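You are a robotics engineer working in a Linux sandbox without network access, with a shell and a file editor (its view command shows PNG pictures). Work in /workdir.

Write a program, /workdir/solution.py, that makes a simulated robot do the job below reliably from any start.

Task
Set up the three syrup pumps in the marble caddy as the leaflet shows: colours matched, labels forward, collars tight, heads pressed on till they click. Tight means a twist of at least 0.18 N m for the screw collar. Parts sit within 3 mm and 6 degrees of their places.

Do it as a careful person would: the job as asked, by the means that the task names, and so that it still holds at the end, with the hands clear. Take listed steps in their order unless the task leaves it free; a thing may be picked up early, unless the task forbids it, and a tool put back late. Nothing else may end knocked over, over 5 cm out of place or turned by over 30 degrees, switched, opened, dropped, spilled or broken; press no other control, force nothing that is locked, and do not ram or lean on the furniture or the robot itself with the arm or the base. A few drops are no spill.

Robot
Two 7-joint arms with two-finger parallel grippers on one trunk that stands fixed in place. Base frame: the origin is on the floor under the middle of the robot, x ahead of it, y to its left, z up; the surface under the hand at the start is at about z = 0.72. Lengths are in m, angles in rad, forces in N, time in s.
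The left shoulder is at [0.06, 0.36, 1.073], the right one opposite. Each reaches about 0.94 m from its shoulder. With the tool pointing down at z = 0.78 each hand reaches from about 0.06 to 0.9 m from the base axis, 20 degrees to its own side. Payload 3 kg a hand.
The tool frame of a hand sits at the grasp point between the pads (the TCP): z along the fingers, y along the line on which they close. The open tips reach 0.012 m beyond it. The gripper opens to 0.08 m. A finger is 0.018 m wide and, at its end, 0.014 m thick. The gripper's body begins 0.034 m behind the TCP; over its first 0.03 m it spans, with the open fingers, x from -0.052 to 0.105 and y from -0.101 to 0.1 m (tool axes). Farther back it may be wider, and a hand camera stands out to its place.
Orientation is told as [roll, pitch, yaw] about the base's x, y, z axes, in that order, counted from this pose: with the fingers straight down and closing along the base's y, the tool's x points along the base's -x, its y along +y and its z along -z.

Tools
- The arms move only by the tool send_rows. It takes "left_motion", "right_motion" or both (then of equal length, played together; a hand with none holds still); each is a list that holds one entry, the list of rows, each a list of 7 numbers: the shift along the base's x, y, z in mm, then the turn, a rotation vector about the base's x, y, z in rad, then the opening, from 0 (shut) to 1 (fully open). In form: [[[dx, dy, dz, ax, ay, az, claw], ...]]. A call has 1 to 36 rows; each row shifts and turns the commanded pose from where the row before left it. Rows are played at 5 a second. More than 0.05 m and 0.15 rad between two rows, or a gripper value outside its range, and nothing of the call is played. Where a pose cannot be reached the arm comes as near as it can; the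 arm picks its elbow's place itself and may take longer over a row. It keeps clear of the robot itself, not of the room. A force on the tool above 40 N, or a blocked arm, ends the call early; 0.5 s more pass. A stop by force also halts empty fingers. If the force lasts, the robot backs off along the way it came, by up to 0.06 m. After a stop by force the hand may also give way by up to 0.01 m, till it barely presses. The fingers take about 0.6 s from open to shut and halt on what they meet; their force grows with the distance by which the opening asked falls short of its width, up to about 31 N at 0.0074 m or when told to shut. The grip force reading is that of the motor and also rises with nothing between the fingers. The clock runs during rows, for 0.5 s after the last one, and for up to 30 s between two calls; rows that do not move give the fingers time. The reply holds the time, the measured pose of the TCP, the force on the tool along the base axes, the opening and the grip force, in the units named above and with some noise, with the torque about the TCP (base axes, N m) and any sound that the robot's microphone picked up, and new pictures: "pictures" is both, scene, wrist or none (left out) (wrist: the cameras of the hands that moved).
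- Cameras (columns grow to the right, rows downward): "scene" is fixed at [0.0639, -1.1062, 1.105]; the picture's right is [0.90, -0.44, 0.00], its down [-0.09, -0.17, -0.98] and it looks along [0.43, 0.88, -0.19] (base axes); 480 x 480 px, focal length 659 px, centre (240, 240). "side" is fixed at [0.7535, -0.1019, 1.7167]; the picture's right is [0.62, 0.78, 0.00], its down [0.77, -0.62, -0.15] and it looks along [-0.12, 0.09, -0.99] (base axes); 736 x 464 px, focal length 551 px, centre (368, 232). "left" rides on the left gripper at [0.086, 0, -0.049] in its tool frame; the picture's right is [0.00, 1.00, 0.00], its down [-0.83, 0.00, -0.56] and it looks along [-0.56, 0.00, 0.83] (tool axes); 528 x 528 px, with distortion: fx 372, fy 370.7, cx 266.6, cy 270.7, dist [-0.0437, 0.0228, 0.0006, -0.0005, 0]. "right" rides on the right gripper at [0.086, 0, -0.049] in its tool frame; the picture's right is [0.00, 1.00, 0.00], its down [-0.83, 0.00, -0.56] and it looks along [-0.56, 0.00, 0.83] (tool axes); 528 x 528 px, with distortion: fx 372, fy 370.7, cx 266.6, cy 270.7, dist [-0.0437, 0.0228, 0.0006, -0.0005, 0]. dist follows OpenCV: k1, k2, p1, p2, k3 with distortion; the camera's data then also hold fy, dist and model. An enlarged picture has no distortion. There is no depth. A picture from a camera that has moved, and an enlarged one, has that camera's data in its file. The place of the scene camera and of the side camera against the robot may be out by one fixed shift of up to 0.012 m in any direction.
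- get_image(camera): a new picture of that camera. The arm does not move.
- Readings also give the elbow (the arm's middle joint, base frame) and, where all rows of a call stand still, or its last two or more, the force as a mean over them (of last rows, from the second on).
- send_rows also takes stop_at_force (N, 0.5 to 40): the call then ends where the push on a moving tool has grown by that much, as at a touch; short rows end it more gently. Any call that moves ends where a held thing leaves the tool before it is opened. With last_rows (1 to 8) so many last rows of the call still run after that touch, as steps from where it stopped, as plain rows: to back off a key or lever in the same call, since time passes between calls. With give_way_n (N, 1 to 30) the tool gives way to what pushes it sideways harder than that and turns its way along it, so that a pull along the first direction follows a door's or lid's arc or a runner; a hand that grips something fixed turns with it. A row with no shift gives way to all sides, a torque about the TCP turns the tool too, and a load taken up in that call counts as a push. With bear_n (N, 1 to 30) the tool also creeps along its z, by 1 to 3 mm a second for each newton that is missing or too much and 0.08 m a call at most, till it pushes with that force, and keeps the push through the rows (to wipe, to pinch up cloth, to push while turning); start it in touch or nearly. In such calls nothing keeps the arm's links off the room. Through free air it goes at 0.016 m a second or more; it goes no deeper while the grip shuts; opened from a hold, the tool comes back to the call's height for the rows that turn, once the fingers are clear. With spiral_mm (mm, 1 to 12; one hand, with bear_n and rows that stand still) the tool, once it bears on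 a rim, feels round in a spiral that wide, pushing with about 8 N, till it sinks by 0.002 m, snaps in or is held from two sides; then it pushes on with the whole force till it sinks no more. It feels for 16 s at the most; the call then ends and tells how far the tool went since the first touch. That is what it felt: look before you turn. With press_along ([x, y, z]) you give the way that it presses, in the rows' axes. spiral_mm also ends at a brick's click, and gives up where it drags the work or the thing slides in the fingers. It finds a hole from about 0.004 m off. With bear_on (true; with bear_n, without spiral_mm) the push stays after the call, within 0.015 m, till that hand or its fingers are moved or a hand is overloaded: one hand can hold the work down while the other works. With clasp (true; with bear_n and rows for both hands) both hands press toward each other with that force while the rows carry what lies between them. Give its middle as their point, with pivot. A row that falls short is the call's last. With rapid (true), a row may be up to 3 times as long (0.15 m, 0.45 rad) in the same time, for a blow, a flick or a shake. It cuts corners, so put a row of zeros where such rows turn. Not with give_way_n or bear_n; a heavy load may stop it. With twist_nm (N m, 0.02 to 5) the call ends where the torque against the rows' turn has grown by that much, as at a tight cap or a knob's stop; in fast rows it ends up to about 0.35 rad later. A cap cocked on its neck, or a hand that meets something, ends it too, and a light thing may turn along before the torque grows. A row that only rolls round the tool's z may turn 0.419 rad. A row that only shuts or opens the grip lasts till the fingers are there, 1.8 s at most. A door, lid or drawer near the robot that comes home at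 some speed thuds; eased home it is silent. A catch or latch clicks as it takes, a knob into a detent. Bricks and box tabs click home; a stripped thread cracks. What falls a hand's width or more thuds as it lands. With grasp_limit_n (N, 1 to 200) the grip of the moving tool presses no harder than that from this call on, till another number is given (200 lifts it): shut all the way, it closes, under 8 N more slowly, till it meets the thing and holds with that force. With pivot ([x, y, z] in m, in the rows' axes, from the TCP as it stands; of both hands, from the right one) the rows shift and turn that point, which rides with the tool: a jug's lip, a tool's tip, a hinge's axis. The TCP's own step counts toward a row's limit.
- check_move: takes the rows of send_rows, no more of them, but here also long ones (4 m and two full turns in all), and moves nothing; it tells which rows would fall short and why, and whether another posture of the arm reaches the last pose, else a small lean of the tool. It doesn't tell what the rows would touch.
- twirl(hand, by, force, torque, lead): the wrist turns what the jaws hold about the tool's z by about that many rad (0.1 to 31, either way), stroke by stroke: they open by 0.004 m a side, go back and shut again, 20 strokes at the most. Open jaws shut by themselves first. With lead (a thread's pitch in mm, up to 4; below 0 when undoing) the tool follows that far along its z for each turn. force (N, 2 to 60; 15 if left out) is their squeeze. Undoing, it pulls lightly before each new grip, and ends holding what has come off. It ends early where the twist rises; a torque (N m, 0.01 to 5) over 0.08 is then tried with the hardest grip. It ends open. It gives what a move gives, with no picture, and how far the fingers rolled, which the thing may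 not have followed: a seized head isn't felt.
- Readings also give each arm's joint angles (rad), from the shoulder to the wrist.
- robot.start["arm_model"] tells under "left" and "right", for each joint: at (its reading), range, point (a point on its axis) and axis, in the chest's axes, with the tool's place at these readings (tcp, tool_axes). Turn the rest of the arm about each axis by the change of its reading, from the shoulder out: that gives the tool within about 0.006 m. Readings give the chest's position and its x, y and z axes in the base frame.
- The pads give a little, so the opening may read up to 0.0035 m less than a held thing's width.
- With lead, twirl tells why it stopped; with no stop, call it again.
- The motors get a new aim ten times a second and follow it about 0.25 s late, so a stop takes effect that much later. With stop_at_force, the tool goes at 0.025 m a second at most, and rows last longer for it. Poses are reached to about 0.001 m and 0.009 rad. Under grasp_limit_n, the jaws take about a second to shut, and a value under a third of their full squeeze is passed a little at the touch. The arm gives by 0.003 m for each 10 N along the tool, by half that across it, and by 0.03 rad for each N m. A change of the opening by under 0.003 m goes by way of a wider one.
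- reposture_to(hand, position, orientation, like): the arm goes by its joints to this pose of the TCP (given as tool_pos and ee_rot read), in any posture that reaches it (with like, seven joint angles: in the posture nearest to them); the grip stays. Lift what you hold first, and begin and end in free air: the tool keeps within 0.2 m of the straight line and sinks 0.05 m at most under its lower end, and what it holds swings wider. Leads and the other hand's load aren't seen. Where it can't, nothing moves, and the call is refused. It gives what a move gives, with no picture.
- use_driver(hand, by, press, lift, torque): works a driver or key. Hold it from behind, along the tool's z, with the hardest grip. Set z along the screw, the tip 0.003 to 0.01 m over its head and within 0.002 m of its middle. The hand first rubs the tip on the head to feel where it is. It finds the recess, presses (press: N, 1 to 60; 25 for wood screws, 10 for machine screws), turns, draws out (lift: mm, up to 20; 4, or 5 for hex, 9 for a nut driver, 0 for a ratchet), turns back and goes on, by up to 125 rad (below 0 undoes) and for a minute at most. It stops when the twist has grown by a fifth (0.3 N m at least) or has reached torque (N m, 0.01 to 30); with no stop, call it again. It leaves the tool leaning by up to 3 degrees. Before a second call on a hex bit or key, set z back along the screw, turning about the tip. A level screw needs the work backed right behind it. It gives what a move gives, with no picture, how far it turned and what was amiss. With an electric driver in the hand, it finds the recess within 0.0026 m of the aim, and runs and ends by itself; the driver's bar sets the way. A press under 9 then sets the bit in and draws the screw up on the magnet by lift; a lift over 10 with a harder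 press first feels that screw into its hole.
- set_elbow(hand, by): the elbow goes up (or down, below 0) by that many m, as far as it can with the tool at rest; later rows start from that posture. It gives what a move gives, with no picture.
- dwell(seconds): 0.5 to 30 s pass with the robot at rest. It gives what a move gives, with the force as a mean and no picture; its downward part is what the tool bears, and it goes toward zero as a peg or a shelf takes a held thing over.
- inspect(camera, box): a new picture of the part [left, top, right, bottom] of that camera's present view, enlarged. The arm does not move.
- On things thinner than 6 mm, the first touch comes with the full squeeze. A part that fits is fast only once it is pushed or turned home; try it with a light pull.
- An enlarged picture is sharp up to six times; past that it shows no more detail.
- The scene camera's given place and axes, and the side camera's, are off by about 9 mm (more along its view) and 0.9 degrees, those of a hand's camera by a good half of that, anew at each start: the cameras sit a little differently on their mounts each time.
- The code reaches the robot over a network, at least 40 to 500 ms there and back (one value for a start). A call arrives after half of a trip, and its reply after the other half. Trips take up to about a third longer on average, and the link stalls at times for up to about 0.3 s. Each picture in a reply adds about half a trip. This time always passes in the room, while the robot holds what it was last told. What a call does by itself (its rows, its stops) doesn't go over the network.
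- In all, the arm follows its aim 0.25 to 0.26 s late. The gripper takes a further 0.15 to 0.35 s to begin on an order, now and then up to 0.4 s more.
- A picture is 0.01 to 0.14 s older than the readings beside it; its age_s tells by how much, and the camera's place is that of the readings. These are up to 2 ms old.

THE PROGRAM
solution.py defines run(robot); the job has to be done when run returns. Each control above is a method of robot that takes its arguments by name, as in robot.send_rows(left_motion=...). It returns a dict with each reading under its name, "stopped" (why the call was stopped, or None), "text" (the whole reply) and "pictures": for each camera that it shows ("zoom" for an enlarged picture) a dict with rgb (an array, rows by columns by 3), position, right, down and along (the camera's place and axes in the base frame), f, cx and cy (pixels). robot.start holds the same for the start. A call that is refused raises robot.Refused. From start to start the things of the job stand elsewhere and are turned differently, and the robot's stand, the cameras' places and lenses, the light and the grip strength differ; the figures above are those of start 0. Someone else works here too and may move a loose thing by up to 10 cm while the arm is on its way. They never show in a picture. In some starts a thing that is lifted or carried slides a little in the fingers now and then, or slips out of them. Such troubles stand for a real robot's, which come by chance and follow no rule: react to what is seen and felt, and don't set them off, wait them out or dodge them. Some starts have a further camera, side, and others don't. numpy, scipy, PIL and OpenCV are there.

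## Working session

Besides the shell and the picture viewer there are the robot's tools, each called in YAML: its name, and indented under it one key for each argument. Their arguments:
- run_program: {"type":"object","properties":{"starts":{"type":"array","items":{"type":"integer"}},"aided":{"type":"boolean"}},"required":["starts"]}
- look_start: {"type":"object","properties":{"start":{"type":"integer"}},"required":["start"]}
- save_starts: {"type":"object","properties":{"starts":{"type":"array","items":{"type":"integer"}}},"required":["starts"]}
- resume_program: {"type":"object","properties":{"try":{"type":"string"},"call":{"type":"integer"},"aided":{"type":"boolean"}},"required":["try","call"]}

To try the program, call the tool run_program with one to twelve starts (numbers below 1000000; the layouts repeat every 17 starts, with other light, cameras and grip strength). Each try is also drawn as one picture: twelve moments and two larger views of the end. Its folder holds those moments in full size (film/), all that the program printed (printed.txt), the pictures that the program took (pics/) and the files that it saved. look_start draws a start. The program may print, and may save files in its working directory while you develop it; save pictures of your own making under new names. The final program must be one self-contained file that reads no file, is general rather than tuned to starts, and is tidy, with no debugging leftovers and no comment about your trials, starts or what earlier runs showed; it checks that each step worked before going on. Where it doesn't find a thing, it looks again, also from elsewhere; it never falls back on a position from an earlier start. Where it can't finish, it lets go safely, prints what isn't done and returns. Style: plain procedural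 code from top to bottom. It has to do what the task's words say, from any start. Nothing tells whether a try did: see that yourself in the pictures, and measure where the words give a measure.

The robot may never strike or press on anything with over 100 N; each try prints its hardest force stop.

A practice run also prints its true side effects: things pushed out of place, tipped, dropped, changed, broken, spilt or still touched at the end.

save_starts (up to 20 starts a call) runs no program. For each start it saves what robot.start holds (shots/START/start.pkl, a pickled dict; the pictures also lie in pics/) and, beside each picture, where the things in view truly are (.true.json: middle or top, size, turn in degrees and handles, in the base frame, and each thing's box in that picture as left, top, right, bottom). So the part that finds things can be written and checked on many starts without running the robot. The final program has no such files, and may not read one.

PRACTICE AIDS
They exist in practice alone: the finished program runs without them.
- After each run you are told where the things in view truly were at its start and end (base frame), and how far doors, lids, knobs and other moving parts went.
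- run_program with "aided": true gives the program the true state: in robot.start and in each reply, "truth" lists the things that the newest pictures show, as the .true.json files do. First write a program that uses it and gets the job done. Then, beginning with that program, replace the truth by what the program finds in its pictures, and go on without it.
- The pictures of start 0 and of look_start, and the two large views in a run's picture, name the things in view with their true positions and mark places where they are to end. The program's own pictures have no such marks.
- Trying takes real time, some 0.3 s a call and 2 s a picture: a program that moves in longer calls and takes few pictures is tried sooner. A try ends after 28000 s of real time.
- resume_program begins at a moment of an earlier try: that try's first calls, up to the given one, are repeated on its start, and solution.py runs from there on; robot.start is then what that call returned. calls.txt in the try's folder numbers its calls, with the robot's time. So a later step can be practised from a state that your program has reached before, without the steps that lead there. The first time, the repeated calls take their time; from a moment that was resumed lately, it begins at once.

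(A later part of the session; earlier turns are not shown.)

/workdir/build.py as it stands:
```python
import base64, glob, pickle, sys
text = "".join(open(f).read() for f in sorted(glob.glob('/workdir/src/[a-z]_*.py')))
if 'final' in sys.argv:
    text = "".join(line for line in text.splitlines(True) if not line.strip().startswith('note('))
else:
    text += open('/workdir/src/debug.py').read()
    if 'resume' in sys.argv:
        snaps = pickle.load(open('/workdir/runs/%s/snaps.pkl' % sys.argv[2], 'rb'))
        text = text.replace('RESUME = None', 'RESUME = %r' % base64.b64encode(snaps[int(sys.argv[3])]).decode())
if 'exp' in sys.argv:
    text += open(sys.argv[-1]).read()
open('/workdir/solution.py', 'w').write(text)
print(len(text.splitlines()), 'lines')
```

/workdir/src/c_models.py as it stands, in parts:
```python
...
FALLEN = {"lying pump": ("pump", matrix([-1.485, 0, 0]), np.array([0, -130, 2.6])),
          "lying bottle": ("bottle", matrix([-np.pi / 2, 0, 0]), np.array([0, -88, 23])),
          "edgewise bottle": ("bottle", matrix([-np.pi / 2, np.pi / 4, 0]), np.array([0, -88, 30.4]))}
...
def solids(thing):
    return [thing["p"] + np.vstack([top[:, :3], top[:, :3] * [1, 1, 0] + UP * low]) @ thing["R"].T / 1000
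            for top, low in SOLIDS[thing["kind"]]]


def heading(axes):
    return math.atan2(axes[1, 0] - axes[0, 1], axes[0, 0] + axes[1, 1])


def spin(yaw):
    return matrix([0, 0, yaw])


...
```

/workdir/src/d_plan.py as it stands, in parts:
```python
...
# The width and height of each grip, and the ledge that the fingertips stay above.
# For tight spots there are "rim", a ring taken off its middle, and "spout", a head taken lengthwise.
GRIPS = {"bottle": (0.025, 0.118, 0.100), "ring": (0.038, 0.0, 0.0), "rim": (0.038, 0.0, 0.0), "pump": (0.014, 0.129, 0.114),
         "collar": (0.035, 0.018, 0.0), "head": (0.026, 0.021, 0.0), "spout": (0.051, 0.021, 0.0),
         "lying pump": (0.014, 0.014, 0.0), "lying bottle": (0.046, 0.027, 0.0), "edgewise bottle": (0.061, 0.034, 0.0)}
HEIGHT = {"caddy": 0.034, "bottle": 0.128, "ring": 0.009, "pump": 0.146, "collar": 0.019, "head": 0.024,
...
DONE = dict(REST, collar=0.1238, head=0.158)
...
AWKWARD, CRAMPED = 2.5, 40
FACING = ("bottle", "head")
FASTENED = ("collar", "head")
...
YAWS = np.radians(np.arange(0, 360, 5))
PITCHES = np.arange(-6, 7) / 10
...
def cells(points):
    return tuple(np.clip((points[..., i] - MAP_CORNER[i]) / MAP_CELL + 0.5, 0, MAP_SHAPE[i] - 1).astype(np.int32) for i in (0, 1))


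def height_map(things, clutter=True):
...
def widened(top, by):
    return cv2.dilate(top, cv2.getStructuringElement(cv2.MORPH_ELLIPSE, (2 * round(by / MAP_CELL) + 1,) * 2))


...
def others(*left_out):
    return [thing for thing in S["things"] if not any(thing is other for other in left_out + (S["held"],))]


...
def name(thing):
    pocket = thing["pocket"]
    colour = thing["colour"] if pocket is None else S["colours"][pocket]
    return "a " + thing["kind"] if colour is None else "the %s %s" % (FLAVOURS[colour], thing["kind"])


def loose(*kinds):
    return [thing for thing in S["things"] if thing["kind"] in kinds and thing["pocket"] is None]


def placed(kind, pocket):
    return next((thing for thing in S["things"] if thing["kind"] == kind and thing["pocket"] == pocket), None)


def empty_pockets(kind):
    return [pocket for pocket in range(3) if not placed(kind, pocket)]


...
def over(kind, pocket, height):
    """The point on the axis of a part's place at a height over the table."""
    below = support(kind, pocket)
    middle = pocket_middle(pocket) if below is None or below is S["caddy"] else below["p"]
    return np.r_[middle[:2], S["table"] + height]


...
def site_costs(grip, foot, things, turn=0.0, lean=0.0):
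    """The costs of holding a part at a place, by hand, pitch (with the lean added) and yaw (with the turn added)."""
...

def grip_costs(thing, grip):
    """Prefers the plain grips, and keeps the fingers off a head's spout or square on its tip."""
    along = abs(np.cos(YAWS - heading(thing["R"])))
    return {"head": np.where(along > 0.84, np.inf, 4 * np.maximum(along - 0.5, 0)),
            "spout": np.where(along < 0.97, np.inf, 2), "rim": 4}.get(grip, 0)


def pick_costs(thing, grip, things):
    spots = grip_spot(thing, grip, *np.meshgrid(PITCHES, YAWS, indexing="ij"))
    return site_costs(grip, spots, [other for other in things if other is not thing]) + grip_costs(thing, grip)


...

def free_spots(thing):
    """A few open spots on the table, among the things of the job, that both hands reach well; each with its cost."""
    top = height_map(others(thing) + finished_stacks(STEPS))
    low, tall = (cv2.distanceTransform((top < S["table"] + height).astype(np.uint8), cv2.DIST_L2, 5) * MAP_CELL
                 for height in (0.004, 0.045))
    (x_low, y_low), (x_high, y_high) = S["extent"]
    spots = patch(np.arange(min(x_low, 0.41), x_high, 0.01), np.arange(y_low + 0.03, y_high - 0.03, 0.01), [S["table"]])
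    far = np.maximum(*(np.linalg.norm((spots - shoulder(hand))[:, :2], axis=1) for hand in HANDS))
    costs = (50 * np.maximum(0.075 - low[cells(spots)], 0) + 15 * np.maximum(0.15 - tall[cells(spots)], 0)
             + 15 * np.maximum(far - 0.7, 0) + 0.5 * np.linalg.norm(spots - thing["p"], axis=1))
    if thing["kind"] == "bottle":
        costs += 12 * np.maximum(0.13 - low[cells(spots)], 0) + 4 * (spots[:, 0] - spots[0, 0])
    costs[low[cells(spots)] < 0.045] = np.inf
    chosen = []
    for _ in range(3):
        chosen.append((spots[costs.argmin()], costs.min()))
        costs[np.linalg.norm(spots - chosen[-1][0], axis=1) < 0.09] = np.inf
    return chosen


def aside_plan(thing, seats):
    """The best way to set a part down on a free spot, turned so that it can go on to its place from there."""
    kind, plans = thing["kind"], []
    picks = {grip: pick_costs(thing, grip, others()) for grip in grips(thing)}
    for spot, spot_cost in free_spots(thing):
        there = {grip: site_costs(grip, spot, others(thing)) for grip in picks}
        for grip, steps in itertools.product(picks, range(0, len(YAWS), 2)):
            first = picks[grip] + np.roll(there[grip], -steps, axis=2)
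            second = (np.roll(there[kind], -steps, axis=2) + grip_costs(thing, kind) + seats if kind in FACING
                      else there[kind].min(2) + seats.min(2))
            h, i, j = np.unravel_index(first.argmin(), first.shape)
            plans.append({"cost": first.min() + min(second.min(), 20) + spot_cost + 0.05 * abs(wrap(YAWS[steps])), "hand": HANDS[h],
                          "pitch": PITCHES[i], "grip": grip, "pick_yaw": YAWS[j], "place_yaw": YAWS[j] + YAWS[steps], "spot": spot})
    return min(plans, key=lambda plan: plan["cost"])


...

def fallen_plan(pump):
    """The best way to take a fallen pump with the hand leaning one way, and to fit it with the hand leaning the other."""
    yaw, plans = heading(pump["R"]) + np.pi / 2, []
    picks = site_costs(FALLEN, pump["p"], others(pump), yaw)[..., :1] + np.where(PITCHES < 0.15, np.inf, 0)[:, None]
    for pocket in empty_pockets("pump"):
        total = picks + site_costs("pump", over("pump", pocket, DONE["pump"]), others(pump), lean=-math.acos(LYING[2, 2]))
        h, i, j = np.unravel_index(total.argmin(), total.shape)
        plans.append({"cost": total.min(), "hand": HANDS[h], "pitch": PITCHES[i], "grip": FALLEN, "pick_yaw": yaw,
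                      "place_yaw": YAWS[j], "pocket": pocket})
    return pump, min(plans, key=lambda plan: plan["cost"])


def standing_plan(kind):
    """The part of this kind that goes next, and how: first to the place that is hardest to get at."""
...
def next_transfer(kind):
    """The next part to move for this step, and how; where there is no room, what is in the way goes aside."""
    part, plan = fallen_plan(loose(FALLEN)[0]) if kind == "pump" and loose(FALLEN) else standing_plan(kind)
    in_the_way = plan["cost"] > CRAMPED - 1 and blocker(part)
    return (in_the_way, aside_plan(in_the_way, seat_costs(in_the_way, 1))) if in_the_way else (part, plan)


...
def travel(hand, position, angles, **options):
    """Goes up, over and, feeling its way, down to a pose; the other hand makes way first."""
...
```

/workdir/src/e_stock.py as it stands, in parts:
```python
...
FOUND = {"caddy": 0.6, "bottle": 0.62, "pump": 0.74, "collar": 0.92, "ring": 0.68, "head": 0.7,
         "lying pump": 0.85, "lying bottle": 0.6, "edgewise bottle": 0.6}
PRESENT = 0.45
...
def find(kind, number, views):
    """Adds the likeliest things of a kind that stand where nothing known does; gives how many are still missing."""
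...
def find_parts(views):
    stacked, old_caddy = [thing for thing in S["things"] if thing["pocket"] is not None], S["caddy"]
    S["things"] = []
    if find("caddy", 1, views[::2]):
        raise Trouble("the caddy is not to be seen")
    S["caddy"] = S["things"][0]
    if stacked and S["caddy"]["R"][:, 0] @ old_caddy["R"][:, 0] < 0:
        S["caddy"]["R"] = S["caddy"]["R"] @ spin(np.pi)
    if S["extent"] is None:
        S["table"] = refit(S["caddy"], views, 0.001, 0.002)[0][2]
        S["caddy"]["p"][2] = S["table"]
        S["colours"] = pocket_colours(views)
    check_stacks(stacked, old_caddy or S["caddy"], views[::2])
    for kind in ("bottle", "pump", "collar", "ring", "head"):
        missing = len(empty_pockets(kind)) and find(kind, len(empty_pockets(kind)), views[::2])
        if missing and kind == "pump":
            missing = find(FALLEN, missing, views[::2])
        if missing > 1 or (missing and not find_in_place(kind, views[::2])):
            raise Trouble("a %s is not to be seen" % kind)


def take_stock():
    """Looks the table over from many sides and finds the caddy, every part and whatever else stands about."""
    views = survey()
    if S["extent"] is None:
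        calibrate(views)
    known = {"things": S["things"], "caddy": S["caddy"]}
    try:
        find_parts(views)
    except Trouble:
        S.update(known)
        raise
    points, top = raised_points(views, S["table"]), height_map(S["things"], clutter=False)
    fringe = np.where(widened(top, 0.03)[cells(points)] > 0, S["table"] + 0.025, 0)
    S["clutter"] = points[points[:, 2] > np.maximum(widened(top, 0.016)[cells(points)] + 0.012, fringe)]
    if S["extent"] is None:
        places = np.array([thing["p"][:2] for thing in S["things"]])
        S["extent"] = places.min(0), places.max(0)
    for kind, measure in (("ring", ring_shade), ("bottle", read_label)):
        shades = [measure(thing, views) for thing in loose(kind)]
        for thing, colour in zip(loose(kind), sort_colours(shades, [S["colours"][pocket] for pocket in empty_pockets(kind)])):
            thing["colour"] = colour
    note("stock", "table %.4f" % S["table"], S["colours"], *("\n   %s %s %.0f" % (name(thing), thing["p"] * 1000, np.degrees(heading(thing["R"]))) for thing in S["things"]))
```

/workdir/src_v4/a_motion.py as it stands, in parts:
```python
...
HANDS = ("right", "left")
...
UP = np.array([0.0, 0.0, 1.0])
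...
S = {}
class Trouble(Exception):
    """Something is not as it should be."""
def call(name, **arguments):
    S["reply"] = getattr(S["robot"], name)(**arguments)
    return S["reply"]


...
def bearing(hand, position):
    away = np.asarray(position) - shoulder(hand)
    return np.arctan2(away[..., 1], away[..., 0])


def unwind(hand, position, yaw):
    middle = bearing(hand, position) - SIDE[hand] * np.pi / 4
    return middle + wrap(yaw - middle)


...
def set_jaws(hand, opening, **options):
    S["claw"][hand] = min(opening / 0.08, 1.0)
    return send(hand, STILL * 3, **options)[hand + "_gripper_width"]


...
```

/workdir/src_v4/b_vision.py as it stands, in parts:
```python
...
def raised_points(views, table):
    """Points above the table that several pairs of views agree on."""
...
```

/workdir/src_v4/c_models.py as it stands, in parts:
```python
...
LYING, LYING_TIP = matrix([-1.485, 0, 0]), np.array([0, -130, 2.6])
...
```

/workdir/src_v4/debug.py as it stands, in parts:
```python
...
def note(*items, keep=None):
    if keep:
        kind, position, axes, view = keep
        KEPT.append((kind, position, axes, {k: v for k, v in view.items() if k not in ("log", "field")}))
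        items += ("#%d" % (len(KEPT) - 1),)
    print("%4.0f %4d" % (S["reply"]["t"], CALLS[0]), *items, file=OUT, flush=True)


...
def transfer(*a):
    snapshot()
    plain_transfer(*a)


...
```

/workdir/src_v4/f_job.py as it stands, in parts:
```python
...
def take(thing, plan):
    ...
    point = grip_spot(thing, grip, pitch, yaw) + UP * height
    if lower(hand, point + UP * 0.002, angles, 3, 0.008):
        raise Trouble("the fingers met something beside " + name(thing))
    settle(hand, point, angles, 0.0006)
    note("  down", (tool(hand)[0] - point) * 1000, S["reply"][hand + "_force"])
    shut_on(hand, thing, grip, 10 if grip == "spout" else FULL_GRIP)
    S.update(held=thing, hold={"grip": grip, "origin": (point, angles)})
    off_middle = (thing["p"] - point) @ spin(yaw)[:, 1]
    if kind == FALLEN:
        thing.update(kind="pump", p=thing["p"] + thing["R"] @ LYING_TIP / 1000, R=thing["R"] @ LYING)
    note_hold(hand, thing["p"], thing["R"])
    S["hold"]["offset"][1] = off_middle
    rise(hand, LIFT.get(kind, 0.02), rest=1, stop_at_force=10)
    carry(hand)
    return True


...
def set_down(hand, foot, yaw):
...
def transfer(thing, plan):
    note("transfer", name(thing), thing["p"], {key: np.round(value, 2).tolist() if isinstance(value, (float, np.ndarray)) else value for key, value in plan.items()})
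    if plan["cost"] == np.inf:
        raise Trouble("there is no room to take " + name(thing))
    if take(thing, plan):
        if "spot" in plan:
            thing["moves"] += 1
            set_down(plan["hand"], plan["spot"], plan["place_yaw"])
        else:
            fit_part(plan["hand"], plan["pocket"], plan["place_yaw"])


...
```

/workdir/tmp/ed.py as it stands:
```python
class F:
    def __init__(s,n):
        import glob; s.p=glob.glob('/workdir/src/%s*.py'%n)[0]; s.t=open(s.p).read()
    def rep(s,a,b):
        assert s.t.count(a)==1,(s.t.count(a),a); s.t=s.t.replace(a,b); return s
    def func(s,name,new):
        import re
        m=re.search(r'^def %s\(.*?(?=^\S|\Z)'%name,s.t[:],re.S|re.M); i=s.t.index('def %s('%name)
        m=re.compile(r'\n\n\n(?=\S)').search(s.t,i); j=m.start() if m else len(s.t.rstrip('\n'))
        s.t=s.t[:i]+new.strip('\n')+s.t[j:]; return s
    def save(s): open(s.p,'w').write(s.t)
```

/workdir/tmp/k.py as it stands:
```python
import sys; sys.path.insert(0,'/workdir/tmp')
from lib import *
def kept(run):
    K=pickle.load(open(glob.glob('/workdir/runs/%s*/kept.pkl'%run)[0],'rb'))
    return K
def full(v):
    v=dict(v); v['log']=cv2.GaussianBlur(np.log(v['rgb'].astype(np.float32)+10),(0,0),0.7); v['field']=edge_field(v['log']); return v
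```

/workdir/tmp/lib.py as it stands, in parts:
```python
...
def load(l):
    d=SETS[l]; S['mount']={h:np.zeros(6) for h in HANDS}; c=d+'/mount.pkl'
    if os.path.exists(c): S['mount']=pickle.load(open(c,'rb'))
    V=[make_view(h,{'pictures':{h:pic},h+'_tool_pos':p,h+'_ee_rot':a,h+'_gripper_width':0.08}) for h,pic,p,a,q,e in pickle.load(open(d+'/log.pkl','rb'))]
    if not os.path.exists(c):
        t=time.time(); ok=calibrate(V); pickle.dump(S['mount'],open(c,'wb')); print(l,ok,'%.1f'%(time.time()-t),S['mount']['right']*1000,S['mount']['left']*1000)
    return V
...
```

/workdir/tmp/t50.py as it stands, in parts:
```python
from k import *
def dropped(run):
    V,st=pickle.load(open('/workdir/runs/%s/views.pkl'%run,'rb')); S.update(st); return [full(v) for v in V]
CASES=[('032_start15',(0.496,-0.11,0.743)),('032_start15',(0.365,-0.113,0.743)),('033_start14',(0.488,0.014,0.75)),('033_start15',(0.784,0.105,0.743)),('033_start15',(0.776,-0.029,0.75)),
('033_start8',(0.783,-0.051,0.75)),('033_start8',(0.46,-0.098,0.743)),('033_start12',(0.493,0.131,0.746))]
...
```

```bash
cd /workdir && cat > tmp/e3.py <<'EOF'
from ed import F
d=F('d_')
d.rep('''# For tight spots there are "rim", a ring taken off its middle, and "spout", a head taken lengthwise.
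''','''# For tight spots there are "rim", a ring taken off its middle, and "spout", a head taken lengthwise.
# "body" is the hold on a fallen bottle once it is upright again.
''')
d.rep('''"lying bottle": (0.046, 0.027, 0.0), "edgewise bottle": (0.061, 0.034, 0.0)}''','''"lying bottle": (0.046, 0.027, 0.0), "edgewise bottle": (0.061, 0.034, 0.0),
         "body": (0.061, 0.088, 0.0)}''')
d.rep('FACING = ("bottle", "head")','FACING = ("bottle", "head", *FALLEN)')
d.rep('''def placed(kind, pocket):''','''def fallen(kind):
    return loose(*(lying for lying in FALLEN if FALLEN[lying][0] == kind))


def placed(kind, pocket):''')
d.func('grip_costs','''
def grip_costs(thing, grip):
    """Prefers the plain grips, keeps the fingers off a head's spout or square on its tip, and square on a fallen part."""
    if grip in FALLEN:
        return np.where((np.sin(YAWS - heading(thing["R"])) > 0.999) & (PITCHES[:, None] > -0.15), 0, np.inf)
    along = abs(np.cos(YAWS - heading(thing["R"])))
    return {"head": np.where(along > 0.84, np.inf, 4 * np.maximum(along - 0.5, 0)),
            "spout": np.where(along < 0.97, np.inf, 2), "rim": 4}.get(grip, 0)
''')
d.rep('''def free_spots(thing):
    """A few open spots on the table, among the things of the job, that both hands reach well; each with its cost."""
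''','''def free_spots(thing, room=0.045):
    """A few open spots on the table, among the things of the job, that both hands reach well; each with its cost."""
''')
d.rep('''    if thing["kind"] == "bottle":
        costs += 12''','''    if "bottle" in thing["kind"]:
        costs += 12''')
d.rep('costs[low[cells(spots)] < 0.045] = np.inf','costs[low[cells(spots)] < room] = np.inf')
d.rep('''    for spot, spot_cost in free_spots(thing):
        there''','''    for spot, spot_cost in free_spots(thing, max(0.045, np.linalg.norm((np.vstack(solids(thing)) - thing["p"])[:, :2], axis=1).max())):
        there''')
d.func('fallen_plan','''
def fallen_plan(thing):
    """The best way to take a fallen part with the hand leaning one way, and to set it upright with it leaning the other:
    a pump in its place, a bottle on a free spot. Where the hand has no room to lean, the part first goes aside as it lies."""
    kind, axes, _ = FALLEN[thing["kind"]]
    leaning = np.where(PITCHES < {"pump": 0.15, "bottle": 0.45}[kind], np.inf, 0)[:, None]
    picks, plans = pick_costs(thing, thing["kind"], others()).min(2, keepdims=True) + leaning, []
    goals = ([("pump", over("pump", pocket, DONE["pump"]), {"pocket": pocket}) for pocket in empty_pockets("pump")] if kind == "pump"
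             else [("body", spot, {"spot": spot}) for spot, cost in free_spots(thing) if cost < np.inf])
    for grip, foot, goal in goals:
        total = picks + site_costs(grip, foot, others(thing), lean=-math.acos(axes[2, 2]))
        h, i, j = np.unravel_index(total.argmin(), total.shape)
        plans.append({"cost": total.min(), "hand": HANDS[h], "pitch": PITCHES[i], "grip": thing["kind"],
                      "pick_yaw": heading(thing["R"]) + np.pi / 2, "place_yaw": YAWS[j], "upright": True, **goal})
    if not plans or (picks.min() > 8 and thing["moves"] == 0):
        plans.append(aside_plan(thing, leaning))
    return thing, min(plans, key=lambda plan: plan["cost"])
''')
d.rep('''fallen_plan(loose(FALLEN)[0]) if kind == "pump" and loose(FALLEN) else standing_plan(kind)''','''fallen_plan(fallen(kind)[0]) if fallen(kind) else standing_plan(kind)''')
d.save()
e=F('e_')
e.rep('"lying bottle": 0.6, "edgewise bottle": 0.6}','"lying bottle": 0.77, "edgewise bottle": 0.77}')
e.rep('''        if missing and kind == "pump":
            missing = find(FALLEN, missing, views[::2])
''','''        for lying in FALLEN:
            if missing and FALLEN[lying][0] == kind:
                missing = find(lying, missing, views[::2])
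''')
e.rep('''    for kind, measure in (("ring", ring_shade), ("bottle", read_label)):
''','''    for kind, measure in [] if fallen("bottle") else [("ring", ring_shade), ("bottle", read_label)]:
''')
e.save()
f=F('f_')
f.rep('''    if kind == FALLEN:
        thing.update(kind="pump", p=thing["p"] + thing["R"] @ LYING_TIP / 1000, R=thing["R"] @ LYING)
''','''    if "upright" in plan:
        upright, axes, foot = FALLEN[kind]
        thing.update(kind=upright, p=thing["p"] + thing["R"] @ foot / 1000, R=thing["R"] @ axes)
''')
f.rep('''            set_down(plan["hand"], plan["spot"], plan["place_yaw"])
''','''            set_down(plan["hand"], plan["spot"], plan["place_yaw"])
            if "upright" in plan:
                take_stock()
''')
f.save()
EOF
cd tmp && python e3.py && cat > t52.py <<'EOF'
from t50 import *
def short(pl): return {key: np.round(value, 2).tolist() if isinstance(value, (float, np.ndarray)) else value for key, value in pl.items()}
for run in sys.argv[1:]:
    c='/workdir/tmp/st_%s.pkl'%run
    if os.path.exists(c): S.update(pickle.load(open(c,'rb')))
    else:
        V=dropped(run); S['reply']={'t':0}; find_parts(V)
        points, top = raised_points(V, S["table"]), height_map(S["things"], clutter=False)
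        fringe = np.where(widened(top, 0.03)[cells(points)] > 0, S["table"] + 0.025, 0)
        S["clutter"] = points[points[:, 2] > np.maximum(widened(top, 0.016)[cells(points)] + 0.012, fringe)]
        pickle.dump(dict(S),open(c,'wb'))
    print(run)
    for _ in range(6):
        if not fallen('bottle'): break
        t,pl=next_transfer('bottle'); print('  ',name(t),t['p'],'%.0f'%np.degrees(heading(t['R'])),short(pl),flush=True)
        if pl['cost']==np.inf: S['things']=others(t); continue
        t.update(p=pl['spot'],R=spin(pl['place_yaw']-pl['pick_yaw'])@t['R'],moves=t['moves']+1)
        if 'upright' in pl: t['kind']='bottle'
EOF
export OMP_NUM_THREADS=1 OPENBLAS_NUM_THREADS=1; python t52.py 032_start15 033_start14 033_start12 > o1.txt 2>&1 & python t52.py 033_start15 033_start8  > o2.txt 2>&1; wait; cat o1.txt o2.txt | grep -v find
```

```text
032_start15
   a lying bottle [ 0.52 -0.1   0.72] -79 {'cost': 10.95, 'hand': 'right', 'pitch': 0.5, 'grip': 'lying bottle', 'pick_yaw': 0.2, 'place_yaw': 1.05, 'upright': True, 'spot': [0.38, 0.22, 0.72]}
   a lying bottle [ 0.35 -0.13  0.72] 149 {'cost': 9.16, 'hand': 'left', 'pitch': 0.5, 'grip': 'lying bottle', 'pick_yaw': 4.18, 'place_yaw': 4.63, 'upright': True, 'spot': [0.38, -0.22, 0.72]}
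033_start14
   a edgewise bottle [0.46 0.01 0.72] 100 {'cost': 6.97, 'hand': 'left', 'pitch': 0.6, 'grip': 'edgewise bottle', 'pick_yaw': 3.31, 'place_yaw': 4.71, 'upright': True, 'spot': [0.39, -0.17, 0.72]}
033_start12
   a lying bottle [0.47 0.13 0.72] 84 {'cost': 10.49, 'hand': 'left', 'pitch': 0.6, 'grip': 'lying bottle', 'pick_yaw': 3.03, 'place_yaw': 4.8, 'upright': True, 'spot': [0.41, -0.06, 0.72]}
033_start15
   a lying bottle [0.81 0.11 0.72] -83 {'cost': inf, 'hand': 'right', 'pitch': -0.6, 'grip': 'lying bottle', 'pick_yaw': 0.13, 'place_yaw': 0.0, 'upright': True, 'spot': [0.38, 0.08, 0.72]}
   a edgewise bottle [ 0.8  -0.03  0.72] -84 {'cost': inf, 'hand': 'right', 'pitch': -0.6, 'grip': 'edgewise bottle', 'pick_yaw': 0.1, 'place_yaw': 0.0, 'upright': True, 'spot': [0.38, 0.08, 0.72]}
033_start8
   a lying bottle [ 0.44 -0.1   0.72] 93 {'cost': 6.48, 'hand': 'left', 'pitch': 0.6, 'grip': 'lying bottle', 'pick_yaw': 3.2, 'place_yaw': 4.71, 'upright': True, 'spot': [0.47, -0.24, 0.72]}
   a edgewise bottle [ 0.81 -0.05  0.72] -93 {'cost': inf, 'hand': 'right', 'pitch': -0.6, 'grip': 'edgewise bottle', 'pick_yaw': -0.06, 'place_yaw': 0.0, 'upright': True, 'spot': [0.4, -0.02, 0.72]}
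```

```bash
cd /workdir/tmp && cat > t53.py <<'EOF'
from t50 import *
for run in ('033_start15','033_start8'):
    S.update(pickle.load(open('/workdir/tmp/st_%s.pkl'%run,'rb')))
    for t in fallen('bottle'):
        print(name(t),t['p'],[(s,round(c,1)) for s,c in free_spots(t,0.092)])
        j=np.argmax(np.sin(YAWS-heading(t['R'])))
        for back in (0,0.02,0.04):
          c=site_costs(t['kind'],t['p']-t['R'][:,1]*back,others(t))
          print(back,c[:,:,j].min(0),'flip',c[:,:,(j+36)%72].min(0))
EOF
python t53.py
```

```text
a lying bottle [0.81 0.11 0.72] [(array([0.38, 0.08, 0.72]), np.float64(0.4)), (array([ 0.38, -0.26,  0.72]), np.float64(inf)), (array([ 0.38, -0.26,  0.72]), np.float64(inf))]
0 [inf inf inf inf inf inf inf inf inf inf inf inf inf] flip [inf inf inf inf inf inf inf inf inf inf inf inf inf]
0.02 [  inf   inf   inf   inf   inf   inf 41.32   inf   inf   inf   inf   inf   inf] flip [inf inf inf inf inf inf inf inf inf inf inf inf inf]
0.04 [  inf   inf   inf   inf   inf   inf 40.44   inf   inf   inf   inf   inf   inf] flip [inf inf inf inf inf inf inf inf inf inf inf inf inf]
a edgewise bottle [ 0.8  -0.03  0.72] [(array([0.38, 0.08, 0.72]), np.float64(0.4)), (array([ 0.38, -0.26,  0.72]), np.float64(inf)), (array([ 0.38, -0.26,  0.72]), np.float64(inf))]
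0 [ inf 5.28 1.47 1.51 2.    inf  inf  inf  inf  inf  inf  inf  inf] flip [  inf   inf   inf   inf   inf   inf   inf   inf   inf 41.03  2.5   2.81   inf]
0.02 [ inf  inf  inf 4.52 1.09 1.94  inf  inf  inf  inf  inf  inf  inf] flip [ inf  inf  inf  inf  inf  inf  inf  inf 4.61 2.04 1.35 5.29  inf]
0.04 [  inf   inf   inf 40.48 40.24 40.49   inf   inf   inf   inf   inf   inf   inf] flip [  inf   inf   inf   inf   inf   inf   inf 40.51 40.26 40.5  40.85   inf   inf]
a lying bottle [ 0.44 -0.1   0.72] [(array([ 0.4 , -0.18,  0.72]), np.float64(0.7)), (array([ 0.4 , -0.03,  0.72]), np.float64(1.3)), (array([ 0.4 , -0.32,  0.72]), np.float64(inf))]
0 [ inf  inf 4.83 1.99 1.74 0.59 0.54 0.59 0.74 0.49 0.83 1.28 1.83] flip [  inf   inf  0.83  0.99  0.74  0.59  1.54  4.09 40.24   inf   inf   inf 41.81]
0.02 [  inf   inf   inf   inf   inf   inf 40.04  4.09  4.24  1.99  1.33  1.78  2.32] flip [  inf   inf  1.33  1.98  4.24  4.09 40.04   inf   inf   inf   inf   inf   inf]
0.04 [  inf   inf   inf   inf 40.24 40.09 40.04 40.09 40.24  4.49  4.83  5.28  5.82] flip [  inf   inf  4.83  4.48 40.24 40.09 40.04 40.09 40.23 40.48 40.83 41.27 41.81]
a edgewise bottle [ 0.81 -0.05  0.72] [(array([ 0.4 , -0.32,  0.72]), np.float64(inf)), (array([ 0.4 , -0.32,  0.72]), np.float64(inf)), (array([ 0.4 , -0.32,  0.72]), np.float64(inf))]
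0 [ inf 5.29 4.98 1.5  1.94  inf  inf  inf  inf  inf  inf  inf  inf] flip [ inf  inf  inf  inf  inf  inf  inf  inf  inf 5.01 2.5  2.81 3.33]
0.02 [  inf   inf   inf 40.53 40.59 41.37   inf   inf   inf   inf   inf   inf   inf] flip [  inf   inf   inf   inf   inf   inf   inf   inf 40.61 40.55  4.84  5.29  5.83]
0.04 [inf inf inf inf inf inf inf inf inf inf inf inf inf] flip [inf inf inf inf inf inf inf inf inf inf inf inf inf]
```

```bash
cd /workdir && cat > tmp/e4.py <<'EOF'
from ed import F
d=F('d_')
d.rep('(PITCHES[:, None] > -0.15)','(PITCHES[:, None] > -0.25)')
d.rep('"edgewise bottle": (0.061, 0.034, 0.0)','"edgewise bottle": (0.061, 0.036, 0.0)')
d.save()
EOF
(cd tmp && python e4.py) && cat > tmp/x6.py <<'EOF'


DROPS = [0]
ROUNDS = 8
plain_fit = fit_part


def fit_part(hand, pocket, yaw):
    thing = S["held"]
    if DROPS[0] > pocket * 0 + 3 - len(empty_pockets("bottle")) or DROPS[0] >= 2:
        return plain_fit(hand, pocket, yaw)
    DROPS[0] += 1
    rng = np.random.default_rng(int(S["reply"]["t"] * 100))
    spot = free_spots(dict(thing, kind="ring", p=np.array([0.5, 0, 0.72])))[0][0]
    angles = np.array([0, S["hold"]["pitch"] + rng.choice([-0.55, 0.55]), unwind(hand, spot, bearing(hand, spot) + rng.uniform(-1.5, 1.5))])
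    position = spot + UP * 0.135
    travel(hand, position, angles)
    set_jaws(hand, 0.07)
    call("dwell", seconds=2.0)
    note("DROP", name(thing), spot, angles)
    raise Trouble("dropped")


def do_job():
    take_stock()
    for _ in range(20):
        if not empty_pockets("bottle"):
            break
        transfer(*next_transfer("bottle"))
EOF
python build.py exp tmp/x6.py
```

```text
1685 lines
```

run_program:
  starts: [0,8,15,12,16]
  aided: true

```text
start 0: the program ran to its end; ended at 1644 s after 523 calls; force stops 0; side effects: none; picture: runs/034_start0/film.png
truly, at the start (base frame, m): marble syrup caddy middle [0.655, -0.055, 0.737], turned -90.0 degrees; square chocolate bottle middle [0.67, 0.138, 0.784], turned 92.0 degrees; brown neck ring middle [0.467, -0.108, 0.724], turned -105.0 degrees; syrup pump middle [0.58, 0.203, 0.801], turned -90.0 degrees; square caramel bottle middle [0.754, 0.022, 0.784], turned 0.0 degrees; orange neck ring middle [0.54, -0.068, 0.724], turned -141.0 degrees; syrup pump middle [0.645, 0.203, 0.801], turned -90.0 degrees; square vanilla bottle middle [0.503, 0.114, 0.784], turned 60.0 degrees; yellow neck ring middle [0.775, -0.147, 0.724], turned 0.0 degrees; syrup pump middle [0.71, 0.203, 0.801], turned -90.0 degrees; screw collar middle [0.697, -0.318, 0.729], turned -134.0 degrees; pump head middle [0.591, -0.331, 0.732], turned 15.0 degrees; screw collar middle [0.561, -0.241, 0.729], turned -19.0 degrees; pump head middle [0.459, -0.273, 0.732], turned 94.0 degrees; screw collar middle [0.522, 0.002, 0.729], turned -136.0 degrees; pump head middle [0.673, -0.231, 0.732], turned 18.0 degrees
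truly, at the end (base frame, m): marble syrup caddy middle [0.655, -0.055, 0.737], turned -90.0 degrees; square chocolate bottle middle [0.655, 0.03, 0.794], turned -90.0 degrees; brown neck ring middle [0.467, -0.108, 0.724], turned -105.0 degrees; syrup pump middle [0.58, 0.203, 0.801], turned -90.0 degrees; square caramel bottle middle [0.655, -0.054, 0.794], turned -90.0 degrees; orange neck ring middle [0.54, -0.068, 0.724], turned -141.0 degrees; syrup pump middle [0.645, 0.203, 0.801], turned -90.0 degrees; square vanilla bottle middle [0.654, -0.141, 0.794], turned -90.0 degrees; yellow neck ring middle [0.775, -0.147, 0.724], turned 0.0 degrees; syrup pump middle [0.71, 0.203, 0.801], turned -90.0 degrees; screw collar middle [0.697, -0.318, 0.729], turned -134.0 degrees; pump head middle [0.591, -0.331, 0.732], turned 15.0 degrees; screw collar middle [0.561, -0.241, 0.729], turned -19.0 degrees; pump head middle [0.459, -0.273, 0.732], turned 94.0 degrees; screw collar middle [0.41, -0.189, 0.729], turned -139.0 degrees; pump head middle [0.673, -0.231, 0.732], turned 18.0 degrees
dropped
a lying bottle isn't where it was
dropped
a bottle isn't where it was
not done: the ring in pocket 1
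not done: the ring in pocket 2
not done: the ring in pocket 3
not done: the pump in pocket 1
not done: the pump in pocket 2
not done: the pump in pocket 3
not done: the collar in pocket 1
not done: the collar in pocket 2
not done: the collar in pocket 3
not done: the head in pocket 1
not done: the head in pocket 2
not done: the head in pocket 3

start 8: the program ran to its end; ended at 1519 s after 589 calls; force stops 1, the hardest at 60 N; side effects: none; picture: runs/034_start8/film.png
truly, at the start (base frame, m): marble syrup caddy middle [0.629, -0.034, 0.737], turned -94.0 degrees; square chocolate bottle middle [0.764, 0.027, 0.784], turned -132.0 degrees; brown neck ring middle [0.52, -0.012, 0.724], turned -66.0 degrees; syrup pump middle [0.497, 0.197, 0.801], turned -91.0 degrees; square caramel bottle middle [0.395, -0.016, 0.784], turned -69.0 degrees; orange neck ring middle [0.63, -0.259, 0.724], turned -22.0 degrees; syrup pump middle [0.562, 0.197, 0.801], turned -91.0 degrees; square vanilla bottle middle [0.408, 0.122, 0.784], turned 117.0 degrees; yellow neck ring middle [0.75, -0.146, 0.724], turned -160.0 degrees; syrup pump middle [0.627, 0.196, 0.801], turned -91.0 degrees; screw collar middle [0.522, -0.197, 0.729], turned 86.0 degrees; pump head middle [0.448, -0.304, 0.732], turned 60.0 degrees; screw collar middle [0.599, -0.344, 0.729], turned 105.0 degrees; pump head middle [0.751, -0.284, 0.732], turned 165.0 degrees; screw collar middle [0.715, -0.353, 0.729], turned 12.0 degrees; pump head middle [0.434, -0.106, 0.732], turned -11.0 degrees
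truly, at the end (base frame, m): marble syrup caddy middle [0.629, -0.034, 0.737], turned -94.0 degrees; square chocolate bottle middle [0.635, 0.051, 0.794], turned -94.0 degrees; brown neck ring middle [0.52, -0.012, 0.724], turned -66.0 degrees; syrup pump middle [0.497, 0.197, 0.801], turned -91.0 degrees; square caramel bottle middle [0.63, -0.034, 0.794], turned -93.0 degrees; orange neck ring middle [0.63, -0.259, 0.724], turned -22.0 degrees; syrup pump middle [0.562, 0.197, 0.801], turned -91.0 degrees; square vanilla bottle middle [0.625, -0.118, 0.794], turned -95.0 degrees; yellow neck ring middle [0.75, -0.146, 0.724], turned -160.0 degrees; syrup pump middle [0.627, 0.196, 0.801], turned -91.0 degrees; screw collar middle [0.522, -0.197, 0.729], turned 86.0 degrees; pump head middle [0.448, -0.304, 0.732], turned 60.0 degrees; screw collar middle [0.599, -0.344, 0.729], turned 105.0 degrees; pump head middle [0.751, -0.284, 0.732], turned 165.0 degrees; screw collar middle [0.715, -0.353, 0.729], turned 12.0 degrees; pump head middle [0.434, -0.106, 0.732], turned -11.0 degrees
dropped
it found no way there; nothing moved
the fingers didn't close on a lying bottle
stopped in row 10 (left hand): the force on the tool passed its limit at 60 N (the readings are from after the stop) (hand on the other arm); the commanded pose is now the measured one
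dropped
not done: the ring in pocket 1
not done: the ring in pocket 2
not done: the ring in pocket 3
not done: the pump in pocket 1
not done: the pump in pocket 2
not done: the pump in pocket 3
not done: the collar in pocket 1
not done: the collar in pocket 2
not done: the collar in pocket 3
not done: the head in pocket 1
not done: the head in pocket 2
not done: the head in pocket 3

start 15: the program ran to its end; ended at 1447 s after 445 calls; force stops 0; side effects: none; picture: runs/034_start15/film.png
truly, at the start (base frame, m): marble syrup caddy middle [0.619, -0.014, 0.737], turned -92.0 degrees; square chocolate bottle middle [0.73, 0.031, 0.784], turned 96.0 degrees; brown neck ring middle [0.471, 0.184, 0.724], turned 91.0 degrees; syrup pump middle [0.552, 0.252, 0.801], turned -92.0 degrees; square caramel bottle middle [0.737, -0.036, 0.784], turned 171.0 degrees; orange neck ring middle [0.745, -0.125, 0.724], turned 137.0 degrees; syrup pump middle [0.617, 0.25, 0.801], turned -92.0 degrees; square vanilla bottle middle [0.43, 0.0, 0.784], turned -90.0 degrees; yellow neck ring middle [0.524, 0.044, 0.724], turned 24.0 degrees; syrup pump middle [0.682, 0.247, 0.801], turned -92.0 degrees; screw collar middle [0.672, -0.183, 0.729], turned 17.0 degrees; pump head middle [0.362, -0.054, 0.732], turned -90.0 degrees; screw collar middle [0.765, -0.211, 0.729], turned -157.0 degrees; pump head middle [0.505, -0.172, 0.732], turned 13.0 degrees; screw collar middle [0.605, -0.215, 0.729], turned -90.0 degrees; pump head middle [0.852, -0.299, 0.732], turned 60.0 degrees
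truly, at the end (base frame, m): marble syrup caddy middle [0.619, -0.014, 0.737], turned -92.0 degrees; square chocolate bottle middle [0.73, 0.031, 0.784], turned 96.0 degrees; brown neck ring middle [0.471, 0.184, 0.724], turned 91.0 degrees; syrup pump middle [0.552, 0.252, 0.801], turned -92.0 degrees; square caramel bottle middle [0.737, -0.036, 0.784], turned 171.0 degrees; orange neck ring middle [0.745, -0.125, 0.724], turned 137.0 degrees; syrup pump middle [0.617, 0.25, 0.801], turned -92.0 degrees; square vanilla bottle middle [0.37, -0.087, 0.743], turned 65.0 degrees; yellow neck ring middle [0.524, 0.044, 0.724], turned 24.0 degrees; syrup pump middle [0.682, 0.247, 0.801], turned -92.0 degrees; screw collar middle [0.672, -0.183, 0.729], turned 17.0 degrees; pump head middle [0.344, 0.054, 0.729], turned -128.0 degrees; screw collar middle [0.765, -0.211, 0.729], turned -157.0 degrees; pump head middle [0.505, -0.172, 0.732], turned 13.0 degrees; screw collar middle [0.605, -0.215, 0.729], turned -90.0 degrees; pump head middle [0.852, -0.299, 0.732], turned 60.0 degrees
dropped
a head is not to be seen
a head is not to be seen
a head is not to be seen
a head is not to be seen
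a head is not to be seen
a head is not to be seen
a head is not to be seen
not done: the bottle in pocket 1
not done: the bottle in pocket 2
not done: the bottle in pocket 3
not done: the ring in pocket 1
not done: the ring in pocket 2
not done: the ring in pocket 3
not done: the pump in pocket 1
not done: the pump in pocket 2
not done: the pump in pocket 3
not done: the collar in pocket 1
not done: the collar in pocket 2
not done: the collar in pocket 3
not done: the head in pocket 1
not done: the head in pocket 2
not done: the head in pocket 3

start 12: the program ran to its end; ended at 1945 s after 552 calls; force stops 0; side effects: none; picture: runs/034_start12/film.png
truly, at the start (base frame, m): marble syrup caddy middle [0.658, 0.02, 0.737], turned -95.0 degrees; square chocolate bottle middle [0.766, 0.105, 0.784], turned -141.0 degrees; brown neck ring middle [0.476, -0.018, 0.724], turned 96.0 degrees; syrup pump middle [0.53, 0.24, 0.801], turned -95.0 degrees; square caramel bottle middle [0.796, 0.205, 0.784], turned -132.0 degrees; orange neck ring middle [0.448, 0.08, 0.724], turned -65.0 degrees; syrup pump middle [0.595, 0.234, 0.801], turned -95.0 degrees; square vanilla bottle middle [0.488, 0.15, 0.784], turned -176.0 degrees; yellow neck ring middle [0.556, 0.116, 0.724], turned 163.0 degrees; syrup pump middle [0.659, 0.229, 0.801], turned -95.0 degrees; screw collar middle [0.542, -0.076, 0.729], turned -158.0 degrees; pump head middle [0.445, -0.136, 0.732], turned 50.0 degrees; screw collar middle [0.562, -0.196, 0.729], turned -111.0 degrees; pump head middle [0.763, -0.217, 0.732], turned -68.0 degrees; screw collar middle [0.745, -0.034, 0.729], turned 92.0 degrees; pump head middle [0.645, -0.172, 0.732], turned 129.0 degrees
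truly, at the end (base frame, m): marble syrup caddy middle [0.658, 0.02, 0.737], turned -95.0 degrees; square chocolate bottle middle [0.818, 0.034, 0.743], turned -164.0 degrees; brown neck ring middle [0.476, -0.018, 0.724], turned 96.0 degrees; syrup pump middle [0.53, 0.24, 0.801], turned -95.0 degrees; square caramel bottle middle [0.796, 0.205, 0.784], turned -132.0 degrees; orange neck ring middle [0.448, 0.08, 0.724], turned -65.0 degrees; syrup pump middle [0.595, 0.234, 0.801], turned -95.0 degrees; square vanilla bottle middle [0.651, -0.064, 0.794], turned -95.0 degrees; yellow neck ring middle [0.556, 0.116, 0.724], turned 163.0 degrees; syrup pump middle [0.659, 0.229, 0.801], turned -95.0 degrees; screw collar middle [0.542, -0.076, 0.729], turned -158.0 degrees; pump head middle [0.566, -0.331, 0.729], turned 108.0 degrees; screw collar middle [0.562, -0.196, 0.729], turned -111.0 degrees; pump head middle [0.763, -0.217, 0.732], turned -68.0 degrees; screw collar middle [0.745, -0.034, 0.729], turned 92.0 degrees; pump head middle [0.645, -0.172, 0.732], turned 129.0 degrees
dropped
a head is not to be seen
stopped in row 1 (left hand): the held thing left the tool; the commanded pose is now the measured one
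a head is not to be seen
there is no room to take a lying bottle
a head is not to be seen
there is no room to take a lying bottle
a head is not to be seen
not done: the bottle in pocket 1
not done: the bottle in pocket 2
not done: the ring in pocket 1
not done: the ring in pocket 2
not done: the ring in pocket 3
not done: the pump in pocket 1
not done: the pump in pocket 2
not done: the pump in pocket 3
not done: the collar in pocket 1
not done: the collar in pocket 2
not done: the collar in pocket 3
not done: the head in pocket 1
not done: the head in pocket 2
not done: the head in pocket 3

start 16: the program ran to its end; ended at 1220 s after 462 calls; force stops 0; side effects: none; picture: runs/034_start16/film.png
truly, at the start (base frame, m): marble syrup caddy middle [0.635, -0.078, 0.737], turned -87.0 degrees; square chocolate bottle middle [0.461, -0.165, 0.784], turned 10.0 degrees; brown neck ring middle [0.745, -0.171, 0.724], turned 16.0 degrees; syrup pump middle [0.643, 0.198, 0.801], turned -88.0 degrees; square caramel bottle middle [0.491, 0.114, 0.784], turned 92.0 degrees; orange neck ring middle [0.533, -0.264, 0.724], turned -63.0 degrees; syrup pump middle [0.707, 0.2, 0.801], turned -88.0 degrees; square vanilla bottle middle [0.436, 0.003, 0.784], turned 122.0 degrees; yellow neck ring middle [0.375, 0.088, 0.724], turned 147.0 degrees; syrup pump middle [0.772, 0.203, 0.801], turned -88.0 degrees; screw collar middle [0.596, -0.288, 0.729], turned -91.0 degrees; pump head middle [0.736, -0.253, 0.732], turned -52.0 degrees; screw collar middle [0.545, -0.152, 0.729], turned -78.0 degrees; pump head middle [0.422, -0.286, 0.732], turned -131.0 degrees; screw collar middle [0.769, -0.005, 0.729], turned 68.0 degrees; pump head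 middle [0.554, -0.353, 0.732], turned 80.0 degrees
truly, at the end (base frame, m): marble syrup caddy middle [0.635, -0.078, 0.737], turned -87.0 degrees; square chocolate bottle middle [0.631, 0.008, 0.794], turned -86.0 degrees; brown neck ring middle [0.745, -0.171, 0.724], turned 16.0 degrees; syrup pump middle [0.643, 0.198, 0.801], turned -88.0 degrees; square caramel bottle middle [0.635, -0.077, 0.794], turned -88.0 degrees; orange neck ring middle [0.533, -0.264, 0.724], turned -63.0 degrees; syrup pump middle [0.707, 0.2, 0.801], turned -88.0 degrees; square vanilla bottle middle [0.639, -0.163, 0.794], turned -88.0 degrees; yellow neck ring middle [0.376, 0.032, 0.724], turned 142.0 degrees; syrup pump middle [0.772, 0.203, 0.801], turned -88.0 degrees; screw collar middle [0.596, -0.288, 0.729], turned -91.0 degrees; pump head middle [0.736, -0.253, 0.732], turned -52.0 degrees; screw collar middle [0.545, -0.152, 0.729], turned -78.0 degrees; pump head middle [0.422, -0.286, 0.732], turned -131.0 degrees; screw collar middle [0.769, -0.005, 0.729], turned 68.0 degrees; pump head middle [0.554, -0.353, 0.732], turned 80.0 degrees
dropped
dropped
not done: the ring in pocket 1
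not done: the ring in pocket 2
not done: the ring in pocket 3
not done: the pump in pocket 1
not done: the pump in pocket 2
not done: the pump in pocket 3
not done: the collar in pocket 1
not done: the collar in pocket 2
not done: the collar in pocket 3
not done: the head in pocket 1
not done: the head in pocket 2
not done: the head in pocket 3
```

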